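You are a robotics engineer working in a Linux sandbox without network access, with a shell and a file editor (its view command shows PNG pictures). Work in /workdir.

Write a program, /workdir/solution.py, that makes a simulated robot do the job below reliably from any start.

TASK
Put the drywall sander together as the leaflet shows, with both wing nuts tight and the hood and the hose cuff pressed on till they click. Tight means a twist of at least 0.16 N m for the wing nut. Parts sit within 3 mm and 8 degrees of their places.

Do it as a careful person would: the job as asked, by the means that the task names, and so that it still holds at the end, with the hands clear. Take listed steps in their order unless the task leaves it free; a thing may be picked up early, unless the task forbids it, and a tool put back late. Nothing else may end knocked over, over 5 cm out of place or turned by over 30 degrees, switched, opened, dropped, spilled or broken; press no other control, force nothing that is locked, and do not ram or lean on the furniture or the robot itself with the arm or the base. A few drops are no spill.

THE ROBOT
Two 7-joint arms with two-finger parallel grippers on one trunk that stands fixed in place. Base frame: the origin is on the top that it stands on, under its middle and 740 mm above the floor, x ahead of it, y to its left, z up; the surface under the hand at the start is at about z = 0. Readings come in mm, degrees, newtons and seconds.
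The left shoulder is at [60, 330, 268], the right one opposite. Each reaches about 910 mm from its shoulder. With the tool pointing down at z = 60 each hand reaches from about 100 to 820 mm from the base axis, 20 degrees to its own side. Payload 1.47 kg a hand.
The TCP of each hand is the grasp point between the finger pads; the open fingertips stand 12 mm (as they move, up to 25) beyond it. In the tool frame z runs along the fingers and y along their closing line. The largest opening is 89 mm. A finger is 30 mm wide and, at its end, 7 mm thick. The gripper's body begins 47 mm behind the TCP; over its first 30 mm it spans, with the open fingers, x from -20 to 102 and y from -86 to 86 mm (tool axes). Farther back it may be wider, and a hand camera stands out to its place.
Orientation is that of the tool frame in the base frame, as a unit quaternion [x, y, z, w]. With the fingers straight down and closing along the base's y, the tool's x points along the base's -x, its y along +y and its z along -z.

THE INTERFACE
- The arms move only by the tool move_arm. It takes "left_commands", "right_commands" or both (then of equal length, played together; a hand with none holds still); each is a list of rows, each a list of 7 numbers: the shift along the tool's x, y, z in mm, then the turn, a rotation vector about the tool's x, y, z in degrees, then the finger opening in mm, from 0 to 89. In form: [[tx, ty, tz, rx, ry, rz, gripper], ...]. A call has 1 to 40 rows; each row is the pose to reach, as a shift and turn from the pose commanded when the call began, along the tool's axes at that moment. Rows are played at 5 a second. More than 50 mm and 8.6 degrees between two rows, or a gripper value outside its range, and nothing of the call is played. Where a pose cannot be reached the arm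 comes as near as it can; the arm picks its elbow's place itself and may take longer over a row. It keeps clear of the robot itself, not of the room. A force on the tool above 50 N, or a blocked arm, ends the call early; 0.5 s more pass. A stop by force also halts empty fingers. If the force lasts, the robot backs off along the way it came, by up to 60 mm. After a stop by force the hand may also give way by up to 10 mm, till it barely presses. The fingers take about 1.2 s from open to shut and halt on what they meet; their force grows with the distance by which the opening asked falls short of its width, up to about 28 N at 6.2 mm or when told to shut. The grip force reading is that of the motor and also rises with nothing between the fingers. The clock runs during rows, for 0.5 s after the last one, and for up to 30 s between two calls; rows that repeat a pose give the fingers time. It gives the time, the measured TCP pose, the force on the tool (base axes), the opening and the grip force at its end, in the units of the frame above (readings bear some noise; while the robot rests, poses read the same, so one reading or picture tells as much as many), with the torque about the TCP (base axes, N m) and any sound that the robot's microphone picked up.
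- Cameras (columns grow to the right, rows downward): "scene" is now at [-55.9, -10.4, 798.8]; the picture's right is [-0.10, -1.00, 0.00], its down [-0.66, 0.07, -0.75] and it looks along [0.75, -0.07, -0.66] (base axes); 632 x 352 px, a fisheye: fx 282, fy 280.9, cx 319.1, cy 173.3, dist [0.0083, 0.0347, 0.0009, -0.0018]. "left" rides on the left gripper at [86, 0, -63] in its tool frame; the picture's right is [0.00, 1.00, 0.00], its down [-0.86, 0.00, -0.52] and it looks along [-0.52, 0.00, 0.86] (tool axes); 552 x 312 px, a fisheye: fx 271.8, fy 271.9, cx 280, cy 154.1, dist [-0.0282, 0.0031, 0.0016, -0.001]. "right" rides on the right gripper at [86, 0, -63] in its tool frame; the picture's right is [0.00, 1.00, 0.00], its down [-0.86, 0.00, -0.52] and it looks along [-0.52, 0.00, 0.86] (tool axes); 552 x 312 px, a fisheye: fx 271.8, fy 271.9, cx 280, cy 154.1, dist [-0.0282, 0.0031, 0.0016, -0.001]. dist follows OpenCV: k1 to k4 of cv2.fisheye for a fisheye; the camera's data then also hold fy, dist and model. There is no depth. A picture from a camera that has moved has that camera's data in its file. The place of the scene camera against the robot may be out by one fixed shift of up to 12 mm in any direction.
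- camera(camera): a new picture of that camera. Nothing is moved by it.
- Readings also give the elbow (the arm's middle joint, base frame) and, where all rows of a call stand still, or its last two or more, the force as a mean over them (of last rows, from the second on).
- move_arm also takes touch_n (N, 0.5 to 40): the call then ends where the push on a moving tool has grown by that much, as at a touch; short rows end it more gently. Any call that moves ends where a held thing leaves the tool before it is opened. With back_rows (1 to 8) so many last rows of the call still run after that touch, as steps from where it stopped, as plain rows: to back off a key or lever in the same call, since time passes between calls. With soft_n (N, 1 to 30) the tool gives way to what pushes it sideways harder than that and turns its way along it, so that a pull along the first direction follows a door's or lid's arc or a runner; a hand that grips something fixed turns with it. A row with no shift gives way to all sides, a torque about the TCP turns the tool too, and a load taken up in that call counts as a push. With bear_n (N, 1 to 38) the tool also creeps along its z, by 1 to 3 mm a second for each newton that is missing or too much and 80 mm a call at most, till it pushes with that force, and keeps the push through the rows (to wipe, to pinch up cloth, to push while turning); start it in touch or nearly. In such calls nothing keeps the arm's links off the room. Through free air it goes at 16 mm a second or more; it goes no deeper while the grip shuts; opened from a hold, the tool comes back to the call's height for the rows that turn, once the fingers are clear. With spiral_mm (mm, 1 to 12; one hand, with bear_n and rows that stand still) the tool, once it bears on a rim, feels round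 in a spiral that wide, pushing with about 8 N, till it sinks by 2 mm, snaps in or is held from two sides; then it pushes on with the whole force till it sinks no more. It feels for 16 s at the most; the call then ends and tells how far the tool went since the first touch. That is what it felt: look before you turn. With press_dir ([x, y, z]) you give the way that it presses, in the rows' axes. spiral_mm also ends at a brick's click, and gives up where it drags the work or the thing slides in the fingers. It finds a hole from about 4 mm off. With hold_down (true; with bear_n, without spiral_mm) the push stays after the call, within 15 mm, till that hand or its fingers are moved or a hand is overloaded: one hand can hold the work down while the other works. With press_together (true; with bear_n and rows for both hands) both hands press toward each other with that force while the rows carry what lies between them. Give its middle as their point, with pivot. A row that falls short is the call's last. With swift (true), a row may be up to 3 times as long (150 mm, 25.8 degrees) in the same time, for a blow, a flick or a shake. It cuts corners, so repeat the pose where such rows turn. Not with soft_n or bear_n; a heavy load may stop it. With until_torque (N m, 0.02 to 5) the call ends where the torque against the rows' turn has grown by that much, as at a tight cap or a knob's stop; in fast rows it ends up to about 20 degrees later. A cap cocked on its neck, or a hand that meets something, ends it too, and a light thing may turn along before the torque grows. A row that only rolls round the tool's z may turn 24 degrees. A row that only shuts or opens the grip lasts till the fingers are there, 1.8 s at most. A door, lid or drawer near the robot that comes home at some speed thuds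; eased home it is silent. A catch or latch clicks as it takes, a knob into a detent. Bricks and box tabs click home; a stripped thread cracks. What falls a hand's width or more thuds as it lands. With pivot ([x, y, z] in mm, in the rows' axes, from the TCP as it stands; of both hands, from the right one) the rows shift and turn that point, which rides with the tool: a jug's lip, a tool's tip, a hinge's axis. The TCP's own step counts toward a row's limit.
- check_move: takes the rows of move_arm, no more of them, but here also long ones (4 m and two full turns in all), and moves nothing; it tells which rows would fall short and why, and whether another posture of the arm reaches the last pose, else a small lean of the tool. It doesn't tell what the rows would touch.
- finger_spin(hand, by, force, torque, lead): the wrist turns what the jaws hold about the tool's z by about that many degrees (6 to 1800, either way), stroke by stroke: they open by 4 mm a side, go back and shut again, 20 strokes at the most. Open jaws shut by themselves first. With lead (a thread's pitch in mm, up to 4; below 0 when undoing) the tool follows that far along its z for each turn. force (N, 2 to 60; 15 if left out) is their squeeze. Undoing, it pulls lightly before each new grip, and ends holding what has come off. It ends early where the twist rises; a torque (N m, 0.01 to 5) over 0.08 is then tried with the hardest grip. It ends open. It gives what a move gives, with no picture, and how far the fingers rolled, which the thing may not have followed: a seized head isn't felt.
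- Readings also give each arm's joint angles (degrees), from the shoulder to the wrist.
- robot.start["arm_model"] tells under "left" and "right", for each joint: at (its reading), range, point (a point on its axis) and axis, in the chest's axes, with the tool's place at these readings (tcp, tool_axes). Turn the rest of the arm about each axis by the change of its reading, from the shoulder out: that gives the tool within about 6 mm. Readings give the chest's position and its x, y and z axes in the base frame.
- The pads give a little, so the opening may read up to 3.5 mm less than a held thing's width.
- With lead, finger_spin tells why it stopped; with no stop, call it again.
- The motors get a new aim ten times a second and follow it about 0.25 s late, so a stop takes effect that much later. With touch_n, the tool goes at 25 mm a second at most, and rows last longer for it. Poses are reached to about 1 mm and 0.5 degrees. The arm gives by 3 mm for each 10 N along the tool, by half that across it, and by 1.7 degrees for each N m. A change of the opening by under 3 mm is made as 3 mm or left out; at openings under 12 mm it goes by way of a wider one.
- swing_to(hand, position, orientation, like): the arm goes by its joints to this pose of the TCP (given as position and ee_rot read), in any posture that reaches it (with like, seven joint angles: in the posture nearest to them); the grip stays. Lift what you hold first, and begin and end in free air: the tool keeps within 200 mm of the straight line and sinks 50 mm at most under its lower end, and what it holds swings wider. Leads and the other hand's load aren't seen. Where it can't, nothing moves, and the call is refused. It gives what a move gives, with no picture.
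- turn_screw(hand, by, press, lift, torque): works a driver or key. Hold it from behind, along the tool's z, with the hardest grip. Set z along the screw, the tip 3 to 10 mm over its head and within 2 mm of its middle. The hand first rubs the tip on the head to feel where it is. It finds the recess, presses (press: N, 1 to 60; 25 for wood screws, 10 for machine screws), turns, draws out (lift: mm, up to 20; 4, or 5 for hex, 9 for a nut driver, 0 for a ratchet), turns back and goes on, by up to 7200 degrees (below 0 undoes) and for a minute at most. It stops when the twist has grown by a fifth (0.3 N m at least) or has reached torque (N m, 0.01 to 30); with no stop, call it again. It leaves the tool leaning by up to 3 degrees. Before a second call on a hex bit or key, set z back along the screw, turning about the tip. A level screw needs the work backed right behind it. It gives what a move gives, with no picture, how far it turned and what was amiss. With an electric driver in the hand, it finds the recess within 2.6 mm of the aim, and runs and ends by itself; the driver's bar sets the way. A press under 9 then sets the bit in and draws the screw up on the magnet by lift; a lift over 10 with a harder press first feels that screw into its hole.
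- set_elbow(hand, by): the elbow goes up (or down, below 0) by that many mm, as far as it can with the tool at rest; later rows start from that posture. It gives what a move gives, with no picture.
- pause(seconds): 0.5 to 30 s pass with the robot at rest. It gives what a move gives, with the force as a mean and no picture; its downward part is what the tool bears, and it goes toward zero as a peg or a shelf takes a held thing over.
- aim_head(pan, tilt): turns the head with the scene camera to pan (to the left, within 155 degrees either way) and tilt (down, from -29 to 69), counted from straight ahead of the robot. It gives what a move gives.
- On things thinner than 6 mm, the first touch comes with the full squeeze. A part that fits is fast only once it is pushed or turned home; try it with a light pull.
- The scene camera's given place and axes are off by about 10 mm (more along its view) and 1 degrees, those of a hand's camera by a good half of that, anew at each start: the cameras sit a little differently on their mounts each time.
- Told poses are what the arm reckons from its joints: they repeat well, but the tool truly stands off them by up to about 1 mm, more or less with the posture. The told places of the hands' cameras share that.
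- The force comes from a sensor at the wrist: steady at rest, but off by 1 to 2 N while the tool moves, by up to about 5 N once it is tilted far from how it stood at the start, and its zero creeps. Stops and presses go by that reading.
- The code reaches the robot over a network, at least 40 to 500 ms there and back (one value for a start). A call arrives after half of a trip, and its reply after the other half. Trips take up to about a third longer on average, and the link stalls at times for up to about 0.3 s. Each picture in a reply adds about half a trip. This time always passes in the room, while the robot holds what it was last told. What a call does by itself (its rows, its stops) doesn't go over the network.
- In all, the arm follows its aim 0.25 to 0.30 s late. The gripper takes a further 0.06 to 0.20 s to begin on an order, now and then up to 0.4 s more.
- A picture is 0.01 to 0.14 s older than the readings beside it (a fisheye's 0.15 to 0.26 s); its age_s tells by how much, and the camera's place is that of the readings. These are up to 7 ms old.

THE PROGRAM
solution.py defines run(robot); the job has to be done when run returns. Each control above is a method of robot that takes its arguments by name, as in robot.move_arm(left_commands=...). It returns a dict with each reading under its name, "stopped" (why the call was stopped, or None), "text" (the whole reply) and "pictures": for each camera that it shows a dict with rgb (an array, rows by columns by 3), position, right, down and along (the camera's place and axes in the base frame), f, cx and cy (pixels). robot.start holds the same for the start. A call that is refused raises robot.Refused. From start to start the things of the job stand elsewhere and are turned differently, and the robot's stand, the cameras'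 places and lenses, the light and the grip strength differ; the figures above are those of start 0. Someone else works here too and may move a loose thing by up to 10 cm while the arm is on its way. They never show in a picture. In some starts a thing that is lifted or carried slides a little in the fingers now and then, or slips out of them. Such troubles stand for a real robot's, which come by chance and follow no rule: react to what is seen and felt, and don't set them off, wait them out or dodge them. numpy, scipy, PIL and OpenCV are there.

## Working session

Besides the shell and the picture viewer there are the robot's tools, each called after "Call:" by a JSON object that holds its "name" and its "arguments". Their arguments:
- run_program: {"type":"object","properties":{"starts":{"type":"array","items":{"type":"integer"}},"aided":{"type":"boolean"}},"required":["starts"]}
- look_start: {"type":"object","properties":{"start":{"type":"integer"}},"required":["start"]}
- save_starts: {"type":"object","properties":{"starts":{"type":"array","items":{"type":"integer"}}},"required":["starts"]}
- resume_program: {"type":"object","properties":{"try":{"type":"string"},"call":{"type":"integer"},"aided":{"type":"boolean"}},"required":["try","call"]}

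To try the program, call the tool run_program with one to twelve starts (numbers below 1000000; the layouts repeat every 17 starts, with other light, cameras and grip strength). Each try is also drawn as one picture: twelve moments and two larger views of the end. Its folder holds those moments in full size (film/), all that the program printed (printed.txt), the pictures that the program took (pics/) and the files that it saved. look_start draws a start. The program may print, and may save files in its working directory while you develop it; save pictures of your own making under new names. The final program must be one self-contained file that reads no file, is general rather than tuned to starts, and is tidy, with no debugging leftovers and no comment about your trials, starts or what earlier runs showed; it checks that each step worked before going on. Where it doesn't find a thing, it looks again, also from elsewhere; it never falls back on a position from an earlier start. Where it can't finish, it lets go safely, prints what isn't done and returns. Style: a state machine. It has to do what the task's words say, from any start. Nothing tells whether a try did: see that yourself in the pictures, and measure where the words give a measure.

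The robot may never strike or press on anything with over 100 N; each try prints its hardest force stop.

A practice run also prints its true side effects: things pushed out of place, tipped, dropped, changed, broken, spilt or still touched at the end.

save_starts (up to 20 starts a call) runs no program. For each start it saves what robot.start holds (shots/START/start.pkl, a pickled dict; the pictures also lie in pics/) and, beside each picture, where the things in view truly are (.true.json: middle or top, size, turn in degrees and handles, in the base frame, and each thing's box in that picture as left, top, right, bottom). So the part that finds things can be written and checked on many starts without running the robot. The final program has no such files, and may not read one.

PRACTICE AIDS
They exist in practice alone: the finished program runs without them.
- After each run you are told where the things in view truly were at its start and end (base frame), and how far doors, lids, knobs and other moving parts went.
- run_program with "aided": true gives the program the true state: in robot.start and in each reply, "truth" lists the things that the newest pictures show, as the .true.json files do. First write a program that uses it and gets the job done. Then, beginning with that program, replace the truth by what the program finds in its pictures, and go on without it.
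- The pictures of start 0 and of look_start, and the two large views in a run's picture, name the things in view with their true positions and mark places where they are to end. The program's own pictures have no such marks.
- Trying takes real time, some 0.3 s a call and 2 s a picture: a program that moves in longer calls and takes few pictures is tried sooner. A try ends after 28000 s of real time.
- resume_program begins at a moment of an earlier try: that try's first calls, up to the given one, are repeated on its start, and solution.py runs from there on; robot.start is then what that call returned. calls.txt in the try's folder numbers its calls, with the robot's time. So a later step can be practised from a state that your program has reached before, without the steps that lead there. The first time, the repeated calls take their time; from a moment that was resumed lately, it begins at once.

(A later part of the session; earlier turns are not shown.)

View /workdir/pics/a.png

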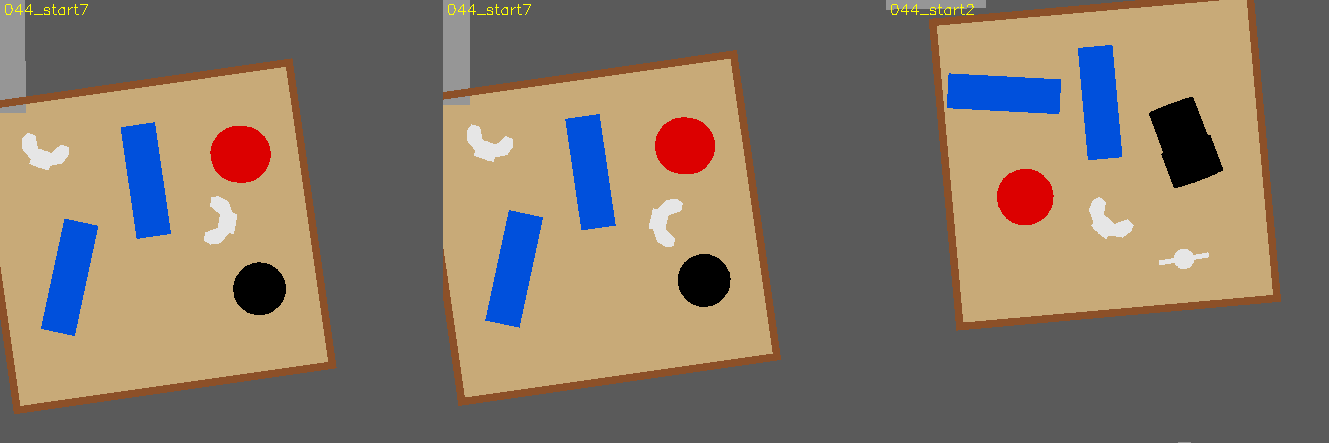

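```bash
cd /workdir; wc -l src/*.py dev/*.py; cat src/40_grasps.py
```

```text
   173 src/10_geometry.py
   153 src/20_parts.py
   458 src/25_vision.py
   461 src/30_arms.py
   359 src/40_grasps.py
   202 src/50_eyes.py
   254 src/60_hands.py
   196 src/70_job.py
     8 dev/a.py
    61 dev/b.py
     3 dev/build.py
    43 dev/cal0.py
    47 dev/collect.py
   131 dev/debug.py
    43 dev/ds.py
    25 dev/e1.py
     6 dev/ed.py
    11 dev/hand.py
     9 dev/hard.py
    21 dev/hard2.py
    20 dev/keep.py
    19 dev/keep2.py
    25 dev/keep3.py
    28 dev/keep4.py
    32 dev/kin0.py
    43 dev/lib0.py
    39 dev/mock.py
    18 dev/off.py
    26 dev/pl.py
    13 dev/pp.py
    15 dev/r1.py
    10 dev/r2.py
     6 dev/rolls.py
     7 dev/s0.py
    17 dev/s1.py
    13 dev/s2.py
    17 dev/s3.py
    19 dev/s4.py
    22 dev/s5.py
    11 dev/s6.py
    12 dev/show.py
    10 dev/t1.py
    18 dev/t2.py
    18 dev/t3.py
    14 dev/t4.py
    18 dev/top.py
     8 dev/top2.py
    27 dev/v1.py
    12 dev/v2.py
    22 dev/v3.py
    56 dev/v4.py
    31 dev/vis.py
    39 dev/x1.py
    14 dev/x2.py
    17 dev/x3.py
    11 dev/x4.py
    14 dev/x5.py
    21 dev/x6.py
    23 dev/x7.py
    19 dev/x8.py
    23 dev/x9.py
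    25 dev/x_keep.py
    12 dev/x_nut.py
   105 dev/xlib.py
    11 dev/y1.py
     6 dev/y2.py
  3650 total
# ---------------------------------------------------------------- grasps

MOST_LEAN = 66.0
MOST_DESCENTS = 400
BOARD_SLIDES = (35, 30, 25, 20)


def pinch(*contacts, closing):
    return np.array(contacts, float), np.array(closing, float)


def round_pinches(radius, z, angles=range(0, 180, 15), x=0.0):
    """Pinches across a round piece."""
    return [pinch(*apply(shift(x, 0, z) @ spin(z=angle), [(-radius, 0, 0), (radius, 0, 0)]), closing=spin(z=angle)[:3, 0])
            for angle in angles]


def wing_tips(up):
    """The level pinch across the wing tips of a lying nut, so low that it catches a tip that touches the ground."""
    closing = np.cross(up, UP) / np.linalg.norm(np.cross(up, UP))
    middle = 16 * UP + up * ((NUT.corners @ up).min() + 3.1 - 16 * up[2])
    return pinch(middle - 18.8 * closing, middle + 18.8 * closing, closing=closing)


def diagonals(up):
    """The level pinches from the foot of a lying nut to either of its wing tips."""
    across = np.cross(up, UP) / np.linalg.norm(np.cross(up, UP))
    pinches = []
    for side in both(1):
        closing = (np.cross(across, up) + side * across) / np.sqrt(2)
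        reach = NUT.corners @ closing
        contacts = np.array([NUT.corners[np.abs(reach - end) < 0.8].mean(0) for end in (reach.min(), reach.max())])
        sunk = np.maximum((NUT.corners @ up).min() + 3.1 - contacts @ up, 0)
        pinches.append(pinch(*contacts + np.outer(sunk, up), closing=closing))
    return pinches


class Handling:
    """How a shape may be taken.

    fitting: the pinches to fit it with, from above and so deep; turning: those to stand it up with;
    slant: how far aslant it may be let go; freeing: lesser pinches, to get it out of a tight place.
    """

    def __init__(self, fitting, depths, turning, slant, freeing=()):
        self.fitting, self.depths, self.turning, self.slant, self.freeing = fitting, depths, turning, slant, freeing


HANDLING = {
    BAR: Handling([pinch((-13, 0, 10), (13, 0, 10), closing=(1, 0, 0))], (7.5, 6, 4.5, 3),
                  [pinch((-13, y, z), (13, y, z), closing=(1, 0, 0)) for y in (0, -25, 25) for z in (1, 9)]
                  + [pinch((x, y, 0), (x, y, 10), closing=(0, 0, 1)) for x in both(9) for y in (0, -25, 25)], 50),
    NUT: Handling([pinch((-1.5, 0, 21), (1.5, 0, 21), closing=(1, 0, 0))], (6.5,),
                  [pinch((0, 0, 0), (0, -11, 21), (0, 11, 21), closing=(0, 0, 1)),
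                   pinch((-7.5, 0, 10), (7.5, 0, 10), closing=(1, 0, 0))], 26,
                  [pinch((0, 5 * side, 0), (0, 13 * side, 21), closing=(0, 0, 1)) for side in both(1)]
                  + [pinch((0, -17.5, 11), (0, 17.5, 11), closing=(0, 1, 0))]),
    GRID: Handling([pinch((0, -4, 21), (0, 4, 21), closing=(0, 1, 0))], (14, 12),
                   [pinch((x, -4, 18), (x, 4, 18), closing=(0, 1, 0)) for x in (0, -15, 15)]
                   + [pinch((x, -23, z), (x, 23, z), closing=(0, 1, 0)) for x in (0, -40, 40) for z in (1, 5)], 40),
    HOOD: Handling([pinch((-5, -14, 70), (-5, 14, 70), closing=(0, 1, 0))], (12,),
                   [pinch((x, -14, 70), (x, 14, 70), closing=(0, 1, 0)) for x in (-10, -35)]
                   + [port for z in (50, 62) for port in round_pinches(16, z, (-24, -12, 0, 12, 24), PORT_X)], 22),
    RING: Handling(round_pinches(21.5, 18), (13, 10, 7),
                   round_pinches(21.5, 13) + round_pinches(21.5, 5), 40),
    CUFF: Handling(round_pinches(18, 48), (12,), round_pinches(18, 46) + round_pinches(20, 14), 18),
}


class Grasp:
    """An arm's hold on a part: the tool's pose in the part's frame, the width, and the opening before."""

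    def __init__(self, arm, tool, width, opening):
        self.arm, self.tool, self.width, self.opening = arm, tool, width, opening


class Plan:
    """A grasp, and the seats that the part then goes to, the places where it is put down, or the way it is slid."""

    def __init__(self, grasp, seats=(), places=(), slide=None):
        self.grasp, self.seats, self.places, self.slide = grasp, seats, places, slide


def turns_at_seat(shape):
    """The rolls that the hand makes with a part at its seat."""
    return [spin(z=angle) for angle in range(0, 226 if shape is NUT else 1, 45)]


def hand_balls(tools, opening):
    return placed_balls(tools, np.vstack([finger_balls(opening), HAND_BALLS]))


def lean_angles(directions):
    """How far each direction is from straight up."""
    return np.degrees(np.arccos(np.clip(directions[..., 2], -1, 1)))


def leaning(slant):
    """For a hand's direction, a part's direction that goes up: its own axis, or up to so far towards the hand."""
    def up_for(hand):
        lean = lean_angles(hand)
        return spin(*lean_of(hand) * np.clip(lean - 30, 0, slant) / max(lean, 1))[:3, 2]
    return up_for


def lies(shape, place):
    return shape is NUT and abs(place[2, 2]) < 0.7


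def turning_pinches(shape, place):
    return HANDLING[shape].turning + ([wing_tips(place[2, :3])] if lies(shape, place) else [])


def freeing_pinches(shape, place):
    lesser = diagonals(place[2, :3]) if lies(shape, place) else []
    return [*turning_pinches(shape, place), *HANDLING[shape].freeing, *lesser]


class Planner:
    """Chooses how a part is taken and where it goes."""

    def __init__(self, cell):
        self.room, self.arms = cell.room, cell.arms
        self.favourite, self.least_room, self.spurned, self.descents = None, 0, [], {}

    def plan(self, part, favourite, fit=True):
        """The next move with a part, made by the favourite arm unless the other does it much better.

        fit: whether it may go to its seat, or is only to be taken out of the way.
        """
        for least_room in (2.5, 0.8):
            self.favourite, self.least_room, self.descents = favourite, least_room, {}
            plan = ((fit and self.fitting(part, part.place)) or self.standing_up(part)
                    or self.shifting(part, self.can_stand_up))
            if plan:
                return plan
        return self.shifting(part, lambda *_: True)

    def can_descend(self, arm, tool):
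        """Whether an arm can come down to a pose; the answer serves for the poses near it too."""
        key = (arm.name, *np.round(tool[:3, 3] / 25), *np.round(tool[:3, 1:3].ravel() * 12))
        if key not in self.descents:
            self.descents[key] = len(self.descents) < MOST_DESCENTS and arm.can_descend(tool)
        return self.descents[key]

    def is_spurned(self, tool):
        return any(distance < 6 and angle < 12 for distance, angle in (gap(tool, other) for other in self.spurned))

    def options(self, place, pinch, first, approaches, offsets, strain, least_margin):
        """Grasps by one pinch that an arm reaches, as (merit, arm's number, tool pose) arrays."""
        contacts, closing = pinch
        span = contacts @ closing
        tip = tip_length(np.ptp(span))
        middle = contacts.mean(0) + closing * ((span.min() + span.max()) / 2 - span.mean())
        first = first - closing * (first @ closing)
        first = first / np.linalg.norm(first)
        turns = Rotation.from_rotvec(np.outer(approaches, closing), degrees=True).as_matrix()
        frames = np.concatenate([turns @ np.array([np.cross(y, first), y, first]).T for y in (closing, -closing)])
        lean, later = lean_angles(-frames[:, :, 2] @ place[:3, :3].T), strain(-frames[:, :, 2])
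        keep = np.maximum(lean, later) <= MOST_LEAN
        cost = 0.004 * (lean ** 2 + later ** 2)[keep] + 8 * abs(place[2, :3] @ closing)
        frames = frames[keep]
        steps = np.array([(aside, 0, tip - depth) for aside, depth in offsets])
        tools = np.tile(np.eye(4), (len(frames), len(steps), 1, 1))
        tools[..., :3, :3] = frames[:, None]
        tools[..., :3, 3] = middle - steps @ frames.transpose(0, 2, 1)
        sunk = np.maximum(0.3 - self.room.headroom(placed_balls(place @ tools, finger_ends(np.ptp(span)))), 0)
        tools[..., :3, 3] += sunk[..., None] * place[2, :3]
        touch = (contacts - tools[..., None, :3, 3]) @ tools[..., :3, :3]
        sideways = (PAD_HALF_WIDTH - np.abs(touch[..., 0])).min(-1)
        margin = np.minimum(sideways, (tip - touch[..., 2]).min(-1))
        firm = (margin > least_margin) & (sunk < 2)
        comfort = np.zeros((len(frames), len(self.arms)))
        comfort[firm.any(1)] = np.array([arm.reaches(place @ tools[firm.any(1), 0]) for arm in self.arms]).T
        ease = 4 * comfort + [3 * (arm is self.favourite) for arm in self.arms]
        hold = 1.2 * np.minimum(margin, 7) + 0.3 * margin + 0.2 * np.minimum(sideways, 12)
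        merit = (hold - cost[:, None])[..., None] + ease[:, None]
        attitude, offset, arm = np.nonzero(firm[..., None] & (comfort > 0.1)[:, None])
        return merit[attitude, offset, arm], arm, tools[attitude, offset]

    def grasps(self, part, place, pinches, *style):
        """The grasps for which there is room, the best first; the style is that of `options`."""
        body = Thing(part.shape, place)
        waiting = []
        for pinch_ in pinches:
            if abs(place[2, :3] @ pinch_[1]) < 0.45:
                width = float(np.ptp(pinch_[0] @ pinch_[1]))
                waiting += zip(*self.options(place, pinch_, *style), itertools.repeat(round(width, 1)))
        waiting.sort(key=lambda item: -item[0])
        ready = []
        while waiting or ready:
            if waiting and (not ready or ready[-1][0] < waiting[0][0] + 6):
                batch, waiting = waiting[:200], waiting[200:]
                for width in {item[3] for item in batch}:
                    merit, arms, tools, _ = zip(*[item for item in batch if item[3] == width])
                    room, opening = self.room_to_close(part, body, place @ np.array(tools), width)
                    ready += [(merit[i] + 1.5 * min(room[i], 4), Grasp(self.arms[arms[i]], tools[i], width, opening[i]))
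                              for i in np.flatnonzero(room > self.least_room)]
                ready.sort(key=lambda item: item[0])
            else:
                grasp = ready.pop()[1]
                tool = place @ grasp.tool
                if (self.can_descend(grasp.arm, tool) and not self.is_spurned(tool)
                        and self.free_above(part, body, tool, grasp.opening)):
                    yield grasp

    def turning_grasps(self, part, place, pinches, up_for, least_margin):
        """Grasps to put a part down anew with; up_for tells its direction that goes up, from that of the hand."""
        def strain(hands):
            return np.array([angle_between(hand, up_for(hand)) for hand in hands])

        offsets = list(itertools.product(range(-12, 13, 2), np.arange(2, 13, 1.5)))
        return self.grasps(part, place, pinches, -place[2, :3], np.arange(-60, 61, 6), offsets, strain, least_margin)

    def room_to_close(self, part, body, tools, width):
        """The room for fingers that close on a part, and the opening that gives the most."""
        shut = hand_balls(tools, width)
        room = np.where(self.room.headroom(shut) > 0.2, self.room.elbowroom(shut, [part]), -1)
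        openings = np.minimum(width + np.array([16, 11, 7]), WIDE_OPEN)
        rooms = np.full((len(openings), len(tools)), -1.0)
        for row, opening in zip(rooms, openings):
            todo = (room > self.least_room) & (rooms.max(0) < 4)
            balls = hand_balls(tools[todo], opening)
            row[todo] = np.minimum(self.room.elbowroom(balls, [part]), body.distance(balls))
        return np.minimum(room, rooms.max(0)), openings[rooms.argmax(0)]

    def free_above(self, part, body, tool, opening):
        balls = hand_balls([shift(z=z) @ tool for z in (3, 7, 12, 20, 30, HOVER)], opening)
        return min(self.room.elbowroom(balls, [part]).min(), body.distance(balls).min()) > self.least_room

    def fitting(self, part, place):
        """The plan by which a part goes from a place straight to one of its seats, if there is one."""
        handling = HANDLING[part.shape]
        if lean_angles(place[:3, 2]) > 25:
            return None
        offsets = list(itertools.product((0,), handling.depths))
        grasps = self.grasps(part, place, handling.fitting, -UP, [0], offsets, lean_angles, 1.4)
        for grasp in itertools.islice(grasps, 12):
            seats = self.usable_seats(part, grasp)
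            if seats:
                return Plan(grasp, seats=seats)
        return None

    def usable_seats(self, part, grasp):
        """The seats at which the arm has room with this grasp, the most comfortable first."""
        seats = self.room.seats(part.shape)
        tools = np.array([self.room.plate.place @ seat @ grasp.tool @ turn
                          for seat in seats for turn in turns_at_seat(part.shape)])
        room = self.room.elbowroom(hand_balls(tools, grasp.width + 6), [part]).reshape(len(seats), -1).min(1)
        body = self.room.elbowroom(placed_balls(tools, HAND_BALLS), [part]).reshape(len(seats), -1).min(1)
        comfort = grasp.arm.reaches(tools).reshape(len(seats), -1).min(1) * (room > -1) * np.clip(body / 25, 0, 1)
        return [seats[i] for i in np.argsort(-comfort) if comfort[i] > 0.2]

    def spots(self, part, near):
        """Places on the boards, the roomiest and nearest first."""
        cells = [(x, y, BOARD_FLOOR) for x in range(-75, 76, 25) for y in range(-75, 76, 25)]
        points = np.vstack([apply(board.place, cells) for board in self.room.all(BOARD)])
        room = self.room.elbowroom(np.c_[points + 3 * UP, np.full(len(points), 35)][:, None], [part])
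        merit = room - 0.04 * np.linalg.norm(points - near, axis=1)
        chosen = []
        for point in points[np.argsort(-merit)]:
            if all(np.linalg.norm(point - other) > 45 for other in chosen):
                chosen.append(point)
        return chosen[:16]

    def put_downs(self, part, grasp, up, spots):
        """Poses for the part on a free spot, with its direction `up` upwards, the best first."""
        attitude = spin(*-lean_of(up))
        flat = part.shape.resting(attitude, (0, 0), 0) @ grasp.tool
        balls = hand_balls([flat], grasp.width)[0]
        if (balls[:, 2] - balls[:, 3]).min() < (-1 if up[2] > 0.5 else -4):
            return []
        places = np.array([part.shape.resting(spin(z=yaw) @ attitude, spot, spot[2])
                           for spot in spots for yaw in range(0, 360, 20)])
        tools = places @ grasp.tool
        around = self.room.elbowroom(placed_balls(places, part.shape.balls), [part])
        hand = self.room.elbowroom(hand_balls(tools, grasp.width + 16), [part])
        merit = np.minimum(around, 35) / 35 + np.minimum(hand, 20) / 20 - np.repeat(np.arange(len(spots)), 18) / 30
        roomy = np.flatnonzero((around > 10) & (hand > 5))
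        comfort = grasp.arm.reaches(tools[roomy])
        best = [roomy[i] for i in np.argsort(-merit[roomy] - comfort) if comfort[i] > 0.25][:14]
        return [places[i] for i in best if self.can_descend(grasp.arm, tools[i])]

    def places_for(self, arm):
        """Where an arm can put down what it holds: upright if it is held so, else as it hangs."""
        load = arm.load
        up = (arm.tool @ load.in_hand)[2, :3]
        grasp = Grasp(arm, inverse(load.in_hand), load.width, load.width + 16)
        self.descents = {}
        return self.put_downs(load.part, grasp, UP if up[2] > 0.9 else up, self.spots(load.part, arm.tool[:3, 3]))

    def standing_up(self, part):
        """The plan that puts a part upright where it can be taken for fitting."""
        up_for = leaning(HANDLING[part.shape].slant)
        return self.restaging(part, turning_pinches(part.shape, part.place), up_for, 2.4, self.fitting)

    def can_stand_up(self, part, place):
        up_for = leaning(HANDLING[part.shape].slant)
        return any(self.turning_grasps(part, place, turning_pinches(part.shape, place), up_for, 2.4))

    def shifting(self, part, leads_on):
        """The plan that lays an upturned part over, or takes a part to a better place as it is."""
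        pinches, now = turning_pinches(part.shape, part.place), part.place[2, :3]
        flat = np.array([np.sign(now[0]), 0, 0]) if lies(part.shape, part.place) else now
        attempts = [(pinches, leaning(100), 2.4)] if lean_angles(now) > 135 else []
        attempts += [(pinches, lambda hand: flat, 2.4), (freeing_pinches(part.shape, part.place), lambda hand: now, 1.9)]
        return next(filter(None, (self.restaging(part, *attempt, leads_on) for attempt in attempts)), None)

    def restaging(self, part, pinches, up_for, least_margin, leads_on):
        """A plan to put a part down anew, at places from which the work leads on."""
        self.descents, spots, effort = {}, self.spots(part, part.middle), 0
        for grasp in self.turning_grasps(part, part.place, pinches, up_for, least_margin):
            places = self.put_downs(part, grasp, up_for(-grasp.tool[:3, 2]), spots)
            effort += 1 if places else 0.05
            places = list(itertools.islice((P for P in places if leads_on(part, settled(part.shape, P))), 3))
            if places:
                return Plan(grasp, places=places)
            if effort > 3:
                break
        return None

    def neighbours(self, part):
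        """The loose parts that crowd a part, and the rims that it lies outside of; the nearest first."""
        balls = placed_balls(part.place, part.shape.balls)[None]
        things = [other for other in self.room.loose() if other is not part and other.place is not None]
        things += self.room.all(RIM) if self.room.ground(part.middle) == 0 else []
        return sorted((thing for thing in things if thing.distance(balls)[0] < 35), key=lambda thing: thing.distance(balls)[0])

    def sliding(self, rim, part):
        """The plan that draws a board away from a part, with the shut fingertips inside its far rim."""
        beside = apply(inverse(rim.place), part.middle)[:2]
        axis = np.argmax(np.abs(beside) - BOARD_HALF)
        frame = rim.place @ spin(z=heading(-np.sign(beside) * np.eye(2)[axis]))
        outlines = placed_balls([shift(*length * frame[:3, 0]) @ rim.place for length in (0, *BOARD_SLIDES)],
                                np.c_[rim_line(0, 20), np.ones(80)])
        room = np.array([thing.distance(outlines) for thing in self.room.things
                         if thing.place is not None and self.room.ground(thing.middle) == 0])
        free = np.all(room[:, 1:] > np.minimum(room[:, :1] - 0.5, 3), 0)
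        if not free.any():
            return None
        way = (BOARD_SLIDES[free.argmax()] + 5) * frame[:3, 0]
        for aside, yaw, arm in itertools.product(sorted(range(-60, 61, 15), key=abs), both(90), self.arms):
            tool = frame @ tool_pose((BOARD_HALF[axis] - RIM_WIDTH - 12, aside, BOARD_FLOOR + 1.5 + tip_length(0)), yaw)
            end = shift(*way) @ tool
            if (self.room.elbowroom(hand_balls([tool], 0), [rim]).min() > 5
                    and self.room.elbowroom(placed_balls([end], HAND_BALLS)).min() > 15
                    and arm.postures(shift(z=HOVER) @ tool, [tool, end], shared=False)[1].max(initial=0) > 0.3):
                return Plan(Grasp(arm, inverse(rim.place) @ tool, 0, 0), slide=way)
        return None


def settled(shape, place):
    """Where a part that is let go a little aslant comes to stand."""
    if lean_angles(place[:3, 2]) > 52:
        return place
    foot = apply(place, shape.corners)[:, 2].min()
    return shape.resting(pose((spin(*-lean_of(place[:3, 2])) @ place)[:3, :3]), apply(place, shape.middle), foot)
```

```bash
cd /workdir; cat src/70_job.py
```

```text
# ---------------------------------------------------------------- the job

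STEPS = (BAR, BAR, NUT, NUT, GRID, HOOD, RING, CUFF)
MOST_SETBACKS, MOST_RESTAGINGS = 9, 8


class State(enum.Enum):
    SURVEY = enum.auto()
    CHOOSE = enum.auto()
    MEASURE = enum.auto()
    PLAN = enum.auto()
    PICK = enum.auto()
    RESTAGE = enum.auto()
    MAKE_ROOM = enum.auto()
    FIT = enum.auto()
    SCREW = enum.auto()
    PRESS = enum.auto()
    ADVANCE = enum.auto()
    RECOVER = enum.auto()
    FINISH = enum.auto()


class Job:
    """The state machine: each state is a method that does its work and names the next state."""

    def __init__(self, robot):
        self.cell = Cell(robot)
        self.room = self.cell.room
        self.eyes, self.planner = Eyes(self.cell), Planner(self.cell)
        self.hands = {arm: Hand(arm) for arm in self.cell.arms}
        self.step = self.setbacks = self.restagings = self.clicks = 0
        self.part = self.arm = self.move = None
        self.surveyed = self.in_the_way = self.board_drawn = False
        self.measured_by = []
        self.troubles = collections.Counter()

    @property
    def hand(self):
        return self.hands[self.arm]

    def run(self):
        state = State.SURVEY
        while state is not None:
            try:
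                state = getattr(self, state.name.lower())()
            except Exception as trouble:
                state = self.after_setback(state, trouble)

    def after_setback(self, state, trouble):
        print(f"{state.name.lower()}: {trouble}")
        self.setbacks += 1
        self.troubles[self.part] += 1
        if state is State.FINISH:
            return None
        return State.RECOVER if self.setbacks <= MOST_SETBACKS else State.FINISH

    def survey(self):
        for arm in self.cell.arms:
            arm.draw_back()
        self.surveyed = False
        self.eyes.survey(scatter=40 if self.setbacks else 0)
        self.surveyed = True
        return State.CHOOSE

    def choose(self):
        """Picks the part for the step: of two alike, the one that gave less trouble and lies more freely."""
        shape = STEPS[self.step]
        parts = [part for part in self.room.loose() if part.shape is shape and part.place is not None]
        if not parts:
            self.surveyed = False
            raise Setback(f"no {shape.name} was found")
        return self.turn_to(min(parts, key=lambda part: (self.troubles[part], -self.room.space_round(part))))

    def turn_to(self, part, in_the_way=False):
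        self.part, self.in_the_way, self.measured_by = part, in_the_way, []
        self.arm = min(self.cell.arms, key=lambda arm: np.linalg.norm(arm.chain.shoulder - part.middle))
        return State.PLAN

    def measure(self):
        self.measured_by.append(self.arm)
        try:
            self.eyes.measure(self.arm, self.part)
        except Blocked:
            if self.arm.other in self.measured_by:
                raise
            self.arm = self.arm.other
            return State.MEASURE
        return State.PLAN

    def plan(self):
        self.move = self.planner.plan(self.part, self.arm, fit=not self.in_the_way)
        if self.move:
            self.arm = self.move.grasp.arm
        elif self.measured_by:
            return State.MAKE_ROOM
        return State.PICK if self.arm in self.measured_by else State.MEASURE

    def make_room(self):
        """Clears the way to a part that cannot be taken: moves a part beside it, or draws the board aside a little."""
        for thing in [] if self.in_the_way else self.planner.neighbours(self.part):
            if thing.shape is not RIM:
                if self.planner.plan(thing, self.arm, fit=False):
                    return self.turn_to(thing, in_the_way=True)
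            elif not self.board_drawn:
                move = self.planner.sliding(thing, self.part)
                if move:
                    self.hands[move.grasp.arm].slide(thing, move.grasp, move.slide)
                    self.board_drawn = True
                    return State.SURVEY
        raise Setback(f"no way to take the {self.part.shape.name}")

    def pick(self):
        grasp, part = self.move.grasp, self.part
        if self.move.seats:
            self.eyes.measure_plate(self.arm)
        tool = part.place @ grasp.tool
        self.planner.spurned.append(tool)
        self.hand.approach(tool, grasp.opening)
        self.eyes.confirm(self.arm, part)
        self.hand.take(part, grasp)
        self.planner.spurned.pop()
        return State.FIT if self.move.seats else State.RESTAGE

    def restage(self):
        """Puts the part down so that it can be taken for fitting."""
        self.hand.put_down(self.move.places)
        self.restagings += 1
        if self.restagings > MOST_RESTAGINGS:
            raise Setback(f"the {self.part.shape.name} does not come to stand as it should")
        self.measured_by = []
        return State.CHOOSE if self.in_the_way else State.MEASURE

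    def fit(self):
        self.clicks = self.cell.clicks
        self.part.seat = self.hand.insert(self.move.seats)
        self.room.move_plate(self.room.plate.place)
        if self.part.shape is NUT:
            return State.SCREW
        if FITS[self.part.shape].pusher is not None:
            return State.PRESS
        self.hand.let_go(4)
        return State.ADVANCE

    def screw(self):
        self.arm.load = None
        travel = self.hand.screw_down()
        if travel < NUT_TRAVEL - 2.5:
            raise Setback("the wing nut got tight before it was down")
        return State.ADVANCE

    def press(self):
        place = self.hand.let_go(4)
        if self.cell.clicks == self.clicks and not self.hand.press_on(self.part, place):
            self.part.seat = None
            raise Setback(f"the {self.part.shape.name} did not click")
        return State.ADVANCE

    def advance(self):
        self.hand.withdraw()
        self.step += 1
        self.setbacks = self.restagings = 0
        return State.CHOOSE if self.step < len(STEPS) else State.FINISH

    def set_down_load(self, hand):
        """Puts a part that is still held on a free spot; looks for one that has slipped out."""
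        arm, load = hand.arm, hand.arm.load
        if hand.holds():
            hand.put_down(self.planner.places_for(arm))
        else:
            arm.load = None
            self.eyes.seek(arm, arm.tool[:3, 3])
            self.surveyed &= load.part.place is not None

    def recover(self):
        for hand in self.hands.values():
            hand.withdraw()
            if hand.arm.load:
                self.set_down_load(hand)
        return State.CHOOSE if self.surveyed and self.setbacks % 4 else State.SURVEY

    def finish(self):
        """Leaves the hands empty and clear, and tells what is not done."""
        if self.step < len(STEPS):
            print("not done:", ", ".join(shape.name for shape in STEPS[self.step:]))
        else:
            print("the sander is assembled")
        for hand in self.hands.values():
            hand.withdraw()
            if hand.holds():
                self.set_down_load(hand)
            with contextlib.suppress(Setback):
                hand.arm.park()


def run(robot):
    Job(robot).run()
```

```bash
cd /workdir; cat src/60_hands.py
```

```text
# ---------------------------------------------------------------- handling

THREAD_PITCH, NUT_TRAVEL = 1.0, 6.0
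SNUG_TORQUE, TIGHT_TORQUE, LEAST_TORQUE = 0.1, 0.3, 0.22


def pecks(shape):
    """The shifts, and for a long part the turns too, with which a way in is felt for; the least first."""
    yaws = (0, 0.9, -0.9) if shape in (GRID, HOOD) else (0,)
    tries = [(1.4 * (i + j / 2), 1.4 * j * np.sqrt(0.75), yaw) for i in range(-4, 5) for j in range(-4, 5) for yaw in yaws]
    tries.sort(key=lambda peck: (round(np.hypot(*peck[:2]) + 2 * abs(peck[2]), 1), heading(peck)))
    return tries[:37 + 7 * (len(yaws) - 1)]


class Fit:
    """How a part goes in.

    ledge: how high over its seat it stands when it misses; aside: how far off it surely misses;
    force: the push to feel with; depth: how far it sinks by that push at least;
    pusher: the opening of the fingertips that press it on till it clicks, if it has to click.
    """

    def __init__(self, ledge, aside, force, depth, pusher=None):
        self.ledge, self.aside, self.force, self.depth, self.pusher = ledge, aside, force, depth, pusher


FITS = {
    BAR: Fit(20, 7, 7, 14),
    NUT: Fit(10, 6, 14, 2.5),
    GRID: Fit(8, 4.5, 4, 5.5),
    HOOD: Fit(8, 3.5, 4, 4.5, pusher=0),
    RING: Fit(47, 5, 6, 40),
    CUFF: Fit(27, 5, 8, 6, pusher=18),
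}


class Load:
    """A part in the fingers: its pose in the tool frame, and the width at which it is held."""

    def __init__(self, part, in_hand, width):
        self.part, self.in_hand, self.width = part, in_hand, width


def height(T):
    return T[2, 3]


class Hand:
    """What one arm does with parts."""

    def __init__(self, arm):
        self.arm, self.cell, self.room = arm, arm.cell, arm.cell.room

    def holds(self):
        load = self.arm.load
        return load is not None and self.arm.width > max(load.width - 6, 0.4 * load.width)

    def check_hold(self):
        if not self.holds():
            raise Setback(f"the {self.arm.load.part.shape.name} slipped out of the fingers")

    def rise(self, by):
        self.arm.move(shift(z=by) @ self.arm.commanded, step=15)

    def lower(self, expected, force, doubt=3.0):
        """Lowers the load till it touches, as is expected at a pose; tells whether it did."""
        beyond = doubt + 0.4 * force
        touched = self.arm.feel(shift(z=-beyond) @ expected, force, slow=beyond + 8)
        self.check_hold()
        return touched

    def approach(self, tool, opening):
        self.arm.other.park()
        self.arm.grip(opening)
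        self.arm.travel(shift(z=HOVER) @ tool, then=[tool], rest=1)

    def take(self, part, grasp):
        """From above it, closes on a part and lifts it; for a low pinch the fingers feel for the ground first."""
        arm, tool = self.arm, part.place @ grasp.tool
        growth = (tip_length(grasp.width) - tip_length(grasp.opening)) * -tool[2, 2]
        low = self.room.headroom(placed_balls(tool, finger_ends(grasp.width))) < 0.5
        if arm.feel(shift(z=-growth - 6) @ tool if low else tool, 5, slow=16 if low else 8):
            if height(arm.tool) + growth > height(tool) + 2.5:
                raise Setback(f"the fingers met something on their way to the {part.shape.name}")
            self.rise(growth + 0.2)
        width = arm.grip(grasp.width - 10)
        as_meant = max(grasp.width - 4, 1.2) < width < grasp.width + 3
        if not as_meant and part.shape is NUT:
            width = arm.grip(0)
        if not as_meant and (part.shape is not NUT or width < 10):
            arm.grip(grasp.opening)
            raise Setback(f"the fingers did not close rightly on the {part.shape.name}")
        missed = (inverse(arm.tool) @ tool)[:3, 3] * (1, 0, 1)
        arm.load = Load(part, shift(*missed) @ inverse(grasp.tool), width)
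        part.place = None
        self.rise(HOVER)
        self.check_hold()
        if not as_meant:
            raise Setback(f"the {part.shape.name} lies askew in the fingers")

    def slide(self, rim, grasp, way):
        """Sets the shut fingertips down inside a board's rim and draws the board along by it."""
        arm, tool = self.arm, rim.place @ grasp.tool
        arm.other.park()
        arm.grip(0)
        arm.travel(shift(z=HOVER) @ tool, then=[tool, shift(*way) @ tool], rest=1)
        arm.feel(shift(z=-4) @ tool, 4, slow=12)
        if height(arm.tool) > height(tool) + 1.5:
            raise Setback("the fingertips met something on their way into the board")
        self.rise(1.5)
        arm.move(shift(*way) @ arm.commanded, step=3, pressing=True, touch_n=20)
        arm.move(shift(*-0.08 * way) @ arm.commanded)
        self.rise(HOVER)

    def let_go(self, gap_each_side):
        """Opens the fingers; returns where the load was."""
        arm = self.arm
        place = arm.tool @ arm.load.in_hand
        arm.load = None
        arm.grip(arm.width + 2 * gap_each_side)
        return place

    def withdraw(self):
        """Lifts the hand into free air, opening it first if it grips something that is to stay."""
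        arm = self.arm
        if arm.load is None and arm.opening < arm.width - 1:
            arm.grip(arm.width + 8)
        if height(arm.commanded) < TRAVEL_HEIGHT - 5:
            arm.move(raised(arm.commanded, min(height(arm.commanded) + 90, TRAVEL_HEIGHT)), step=15)

    def carry_to_any(self, plans):
        """Carries the load to the first pose that can be reached; each plan is that pose and those to follow."""
        self.arm.other.park()
        for index, (goal, *then) in enumerate(plans):
            with contextlib.suppress(Blocked):
                self.arm.travel(goal, then, rest=1)
                self.check_hold()
                return index
        raise Blocked(f"no clear way for the {self.arm.load.part.shape.name}")

    def put_down(self, places):
        part = self.arm.load.part
        tools = [place @ inverse(self.arm.load.in_hand) for place in places]
        tool = tools[self.carry_to_any([(shift(z=HOVER) @ tool, tool) for tool in tools])]
        self.lower(tool, 4, doubt=14)
        place = self.let_go(2)
        self.arm.grip(self.arm.width + 12)
        self.rise(HOVER)
        middle = apply(place, part.shape.middle)
        part.place = settled(part.shape, part.shape.resting(pose(place[:3, :3]), middle, self.room.ground(middle)))

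    def insert(self, seats):
        """Brings the load onto the first of these seats within reach, by feel; returns that seat."""
        arm, shape = self.arm, self.arm.load.part.shape
        fit = FITS[shape]
        homes = [self.room.plate.place @ seat @ inverse(arm.load.in_hand) for seat in seats]
        index = self.carry_to_any([[shift(z=fit.ledge + HOVER) @ home] + [home @ turn for turn in turns_at_seat(shape)]
                                   for home in homes])
        ledge = self.find_ledge(shift(z=fit.ledge) @ homes[index], fit)
        for x, y, yaw in pecks(shape):
            spot = shift(x, y) @ ledge @ spin(z=yaw)
            arm.play([raised(arm.commanded, height(ledge) + 2.5)] + [shift(z=2.5) @ spot] * 2)
            self.lower(spot, fit.force)
            if height(arm.tool) < height(ledge) - 2.5:
                break
        else:
            raise Setback(f"the {shape.name} found no way in")
        for force in (fit.force, 16):
            self.lower(shift(z=-fit.ledge) @ spot, force)
            if height(ledge) - height(arm.tool) > fit.depth:
                return seats[index]
        raise Setback(f"the {shape.name} sticks on its way in")

    def find_ledge(self, expected, fit):
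        """Sets the load down beside its way in, to feel how high it stands when it misses."""
        arm, above = self.arm, self.arm.commanded
        for side in both(fit.aside):
            arm.move(above @ shift(y=side), rest=1)
            self.lower(expected @ shift(y=side), fit.force)
            excess = height(arm.tool) - height(expected)
            if -2.5 < excess < 14:
                slid = shift(z=excess) @ expected
                arm.load.in_hand = inverse(slid) @ expected @ arm.load.in_hand
                return slid
            arm.move(above @ shift(y=side))
        raise Setback(f"the seat for the {arm.load.part.shape.name} is not where it was seen")

    def press_on(self, part, place):
        """Presses a part that sits loosely at a place down with the fingertips; tells whether it clicked."""
        arm, opening, clicks = self.arm, FITS[part.shape].pusher, self.cell.clicks
        top = part.shape.corners[:, 2].max() + tip_length(opening)
        above = raised(arm.commanded, height(place) + top + 8)
        arm.move(above)
        arm.grip(opening)
        for force in (36, 39):
            arm.feel(shift(z=height(part.place) + top - 17 - height(above)) @ above, force, slow=60)
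            arm.move(above, rest=1)
            if self.cell.clicks > clicks:
                return True
        return False

    def twist(self):
        """The torque against the hand's roll."""
        return -self.arm.read("ft_torque") @ self.arm.tool[:3, 2]

    def roll_from(self, start):
        return (heading(start[:3, 0]) - heading(self.arm.commanded[:3, 0]) + 45) % 360 - 45

    def catch_wings(self):
        """Closes on a nut's wings, clear of its hub; returns how far the hand had to rise for it."""
        risen = 0
        for _ in range(4):
            width = self.arm.grip(0)
            if 1.2 < width < 8:
                return risen
            step = 2 if width >= 8 else -2
            self.arm.grip(24)
            self.rise(step)
            risen += step
        raise Setback("the wing nut's wings were not caught")

    def screw_down(self):
        """Turns the nut in the fingers down its thread, half a turn at a time, and twists it tight."""
        arm, turned = self.arm, 0.0
        start, slack = arm.commanded, self.twist()
        for _ in range(2 * int(NUT_TRAVEL / THREAD_PITCH) + 10):
            roll = self.roll_from(start)
            if roll > 172:
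                arm.play([start @ spin(z=roll)])
                arm.grip(48)
                arm.play([arm.commanded @ spin(z=-angle) for angle in [*range(20, 181, 20), 180]])
                slack, roll = self.twist(), roll - 180
                start = shift(z=self.catch_wings()) @ start
            angles = np.linspace(roll, 180, int((180 - roll) / 7.5) + 2)
            stroke = [start @ shift(z=3.5 + THREAD_PITCH * (angle - roll) / 360) @ spin(z=angle) for angle in angles]
            arm.play(stroke[:1] * 2, pressing=True)
            snug = arm.play(stroke[1:], pressing=True, until_torque=SNUG_TORQUE)
            turn = self.roll_from(start) - roll
            start, turned = start @ shift(z=THREAD_PITCH * turn / 360), turned + turn
            if snug and self.tighten(start, slack):
                return turned * THREAD_PITCH / 360
        raise Setback("the wing nut does not get tight")

    def tighten(self, start, slack):
        """Twists a snug nut on, bearing down on it so that the plate stays put; tells whether it got tight."""
        arm, roll, torque = self.arm, self.roll_from(start), 0.0
        pressed = start @ shift(z=6.5)
        for angle in roll + np.arange(0, 45, 4):
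            arm.play([pressed @ spin(z=angle)] * 3, pressing=True)
            torque = self.twist() - slack
            if torque > TIGHT_TORQUE:
                break
        arm.play([pressed @ spin(z=angle - 2), start @ spin(z=angle - 2)])
        return torque > LEAST_TORQUE
```

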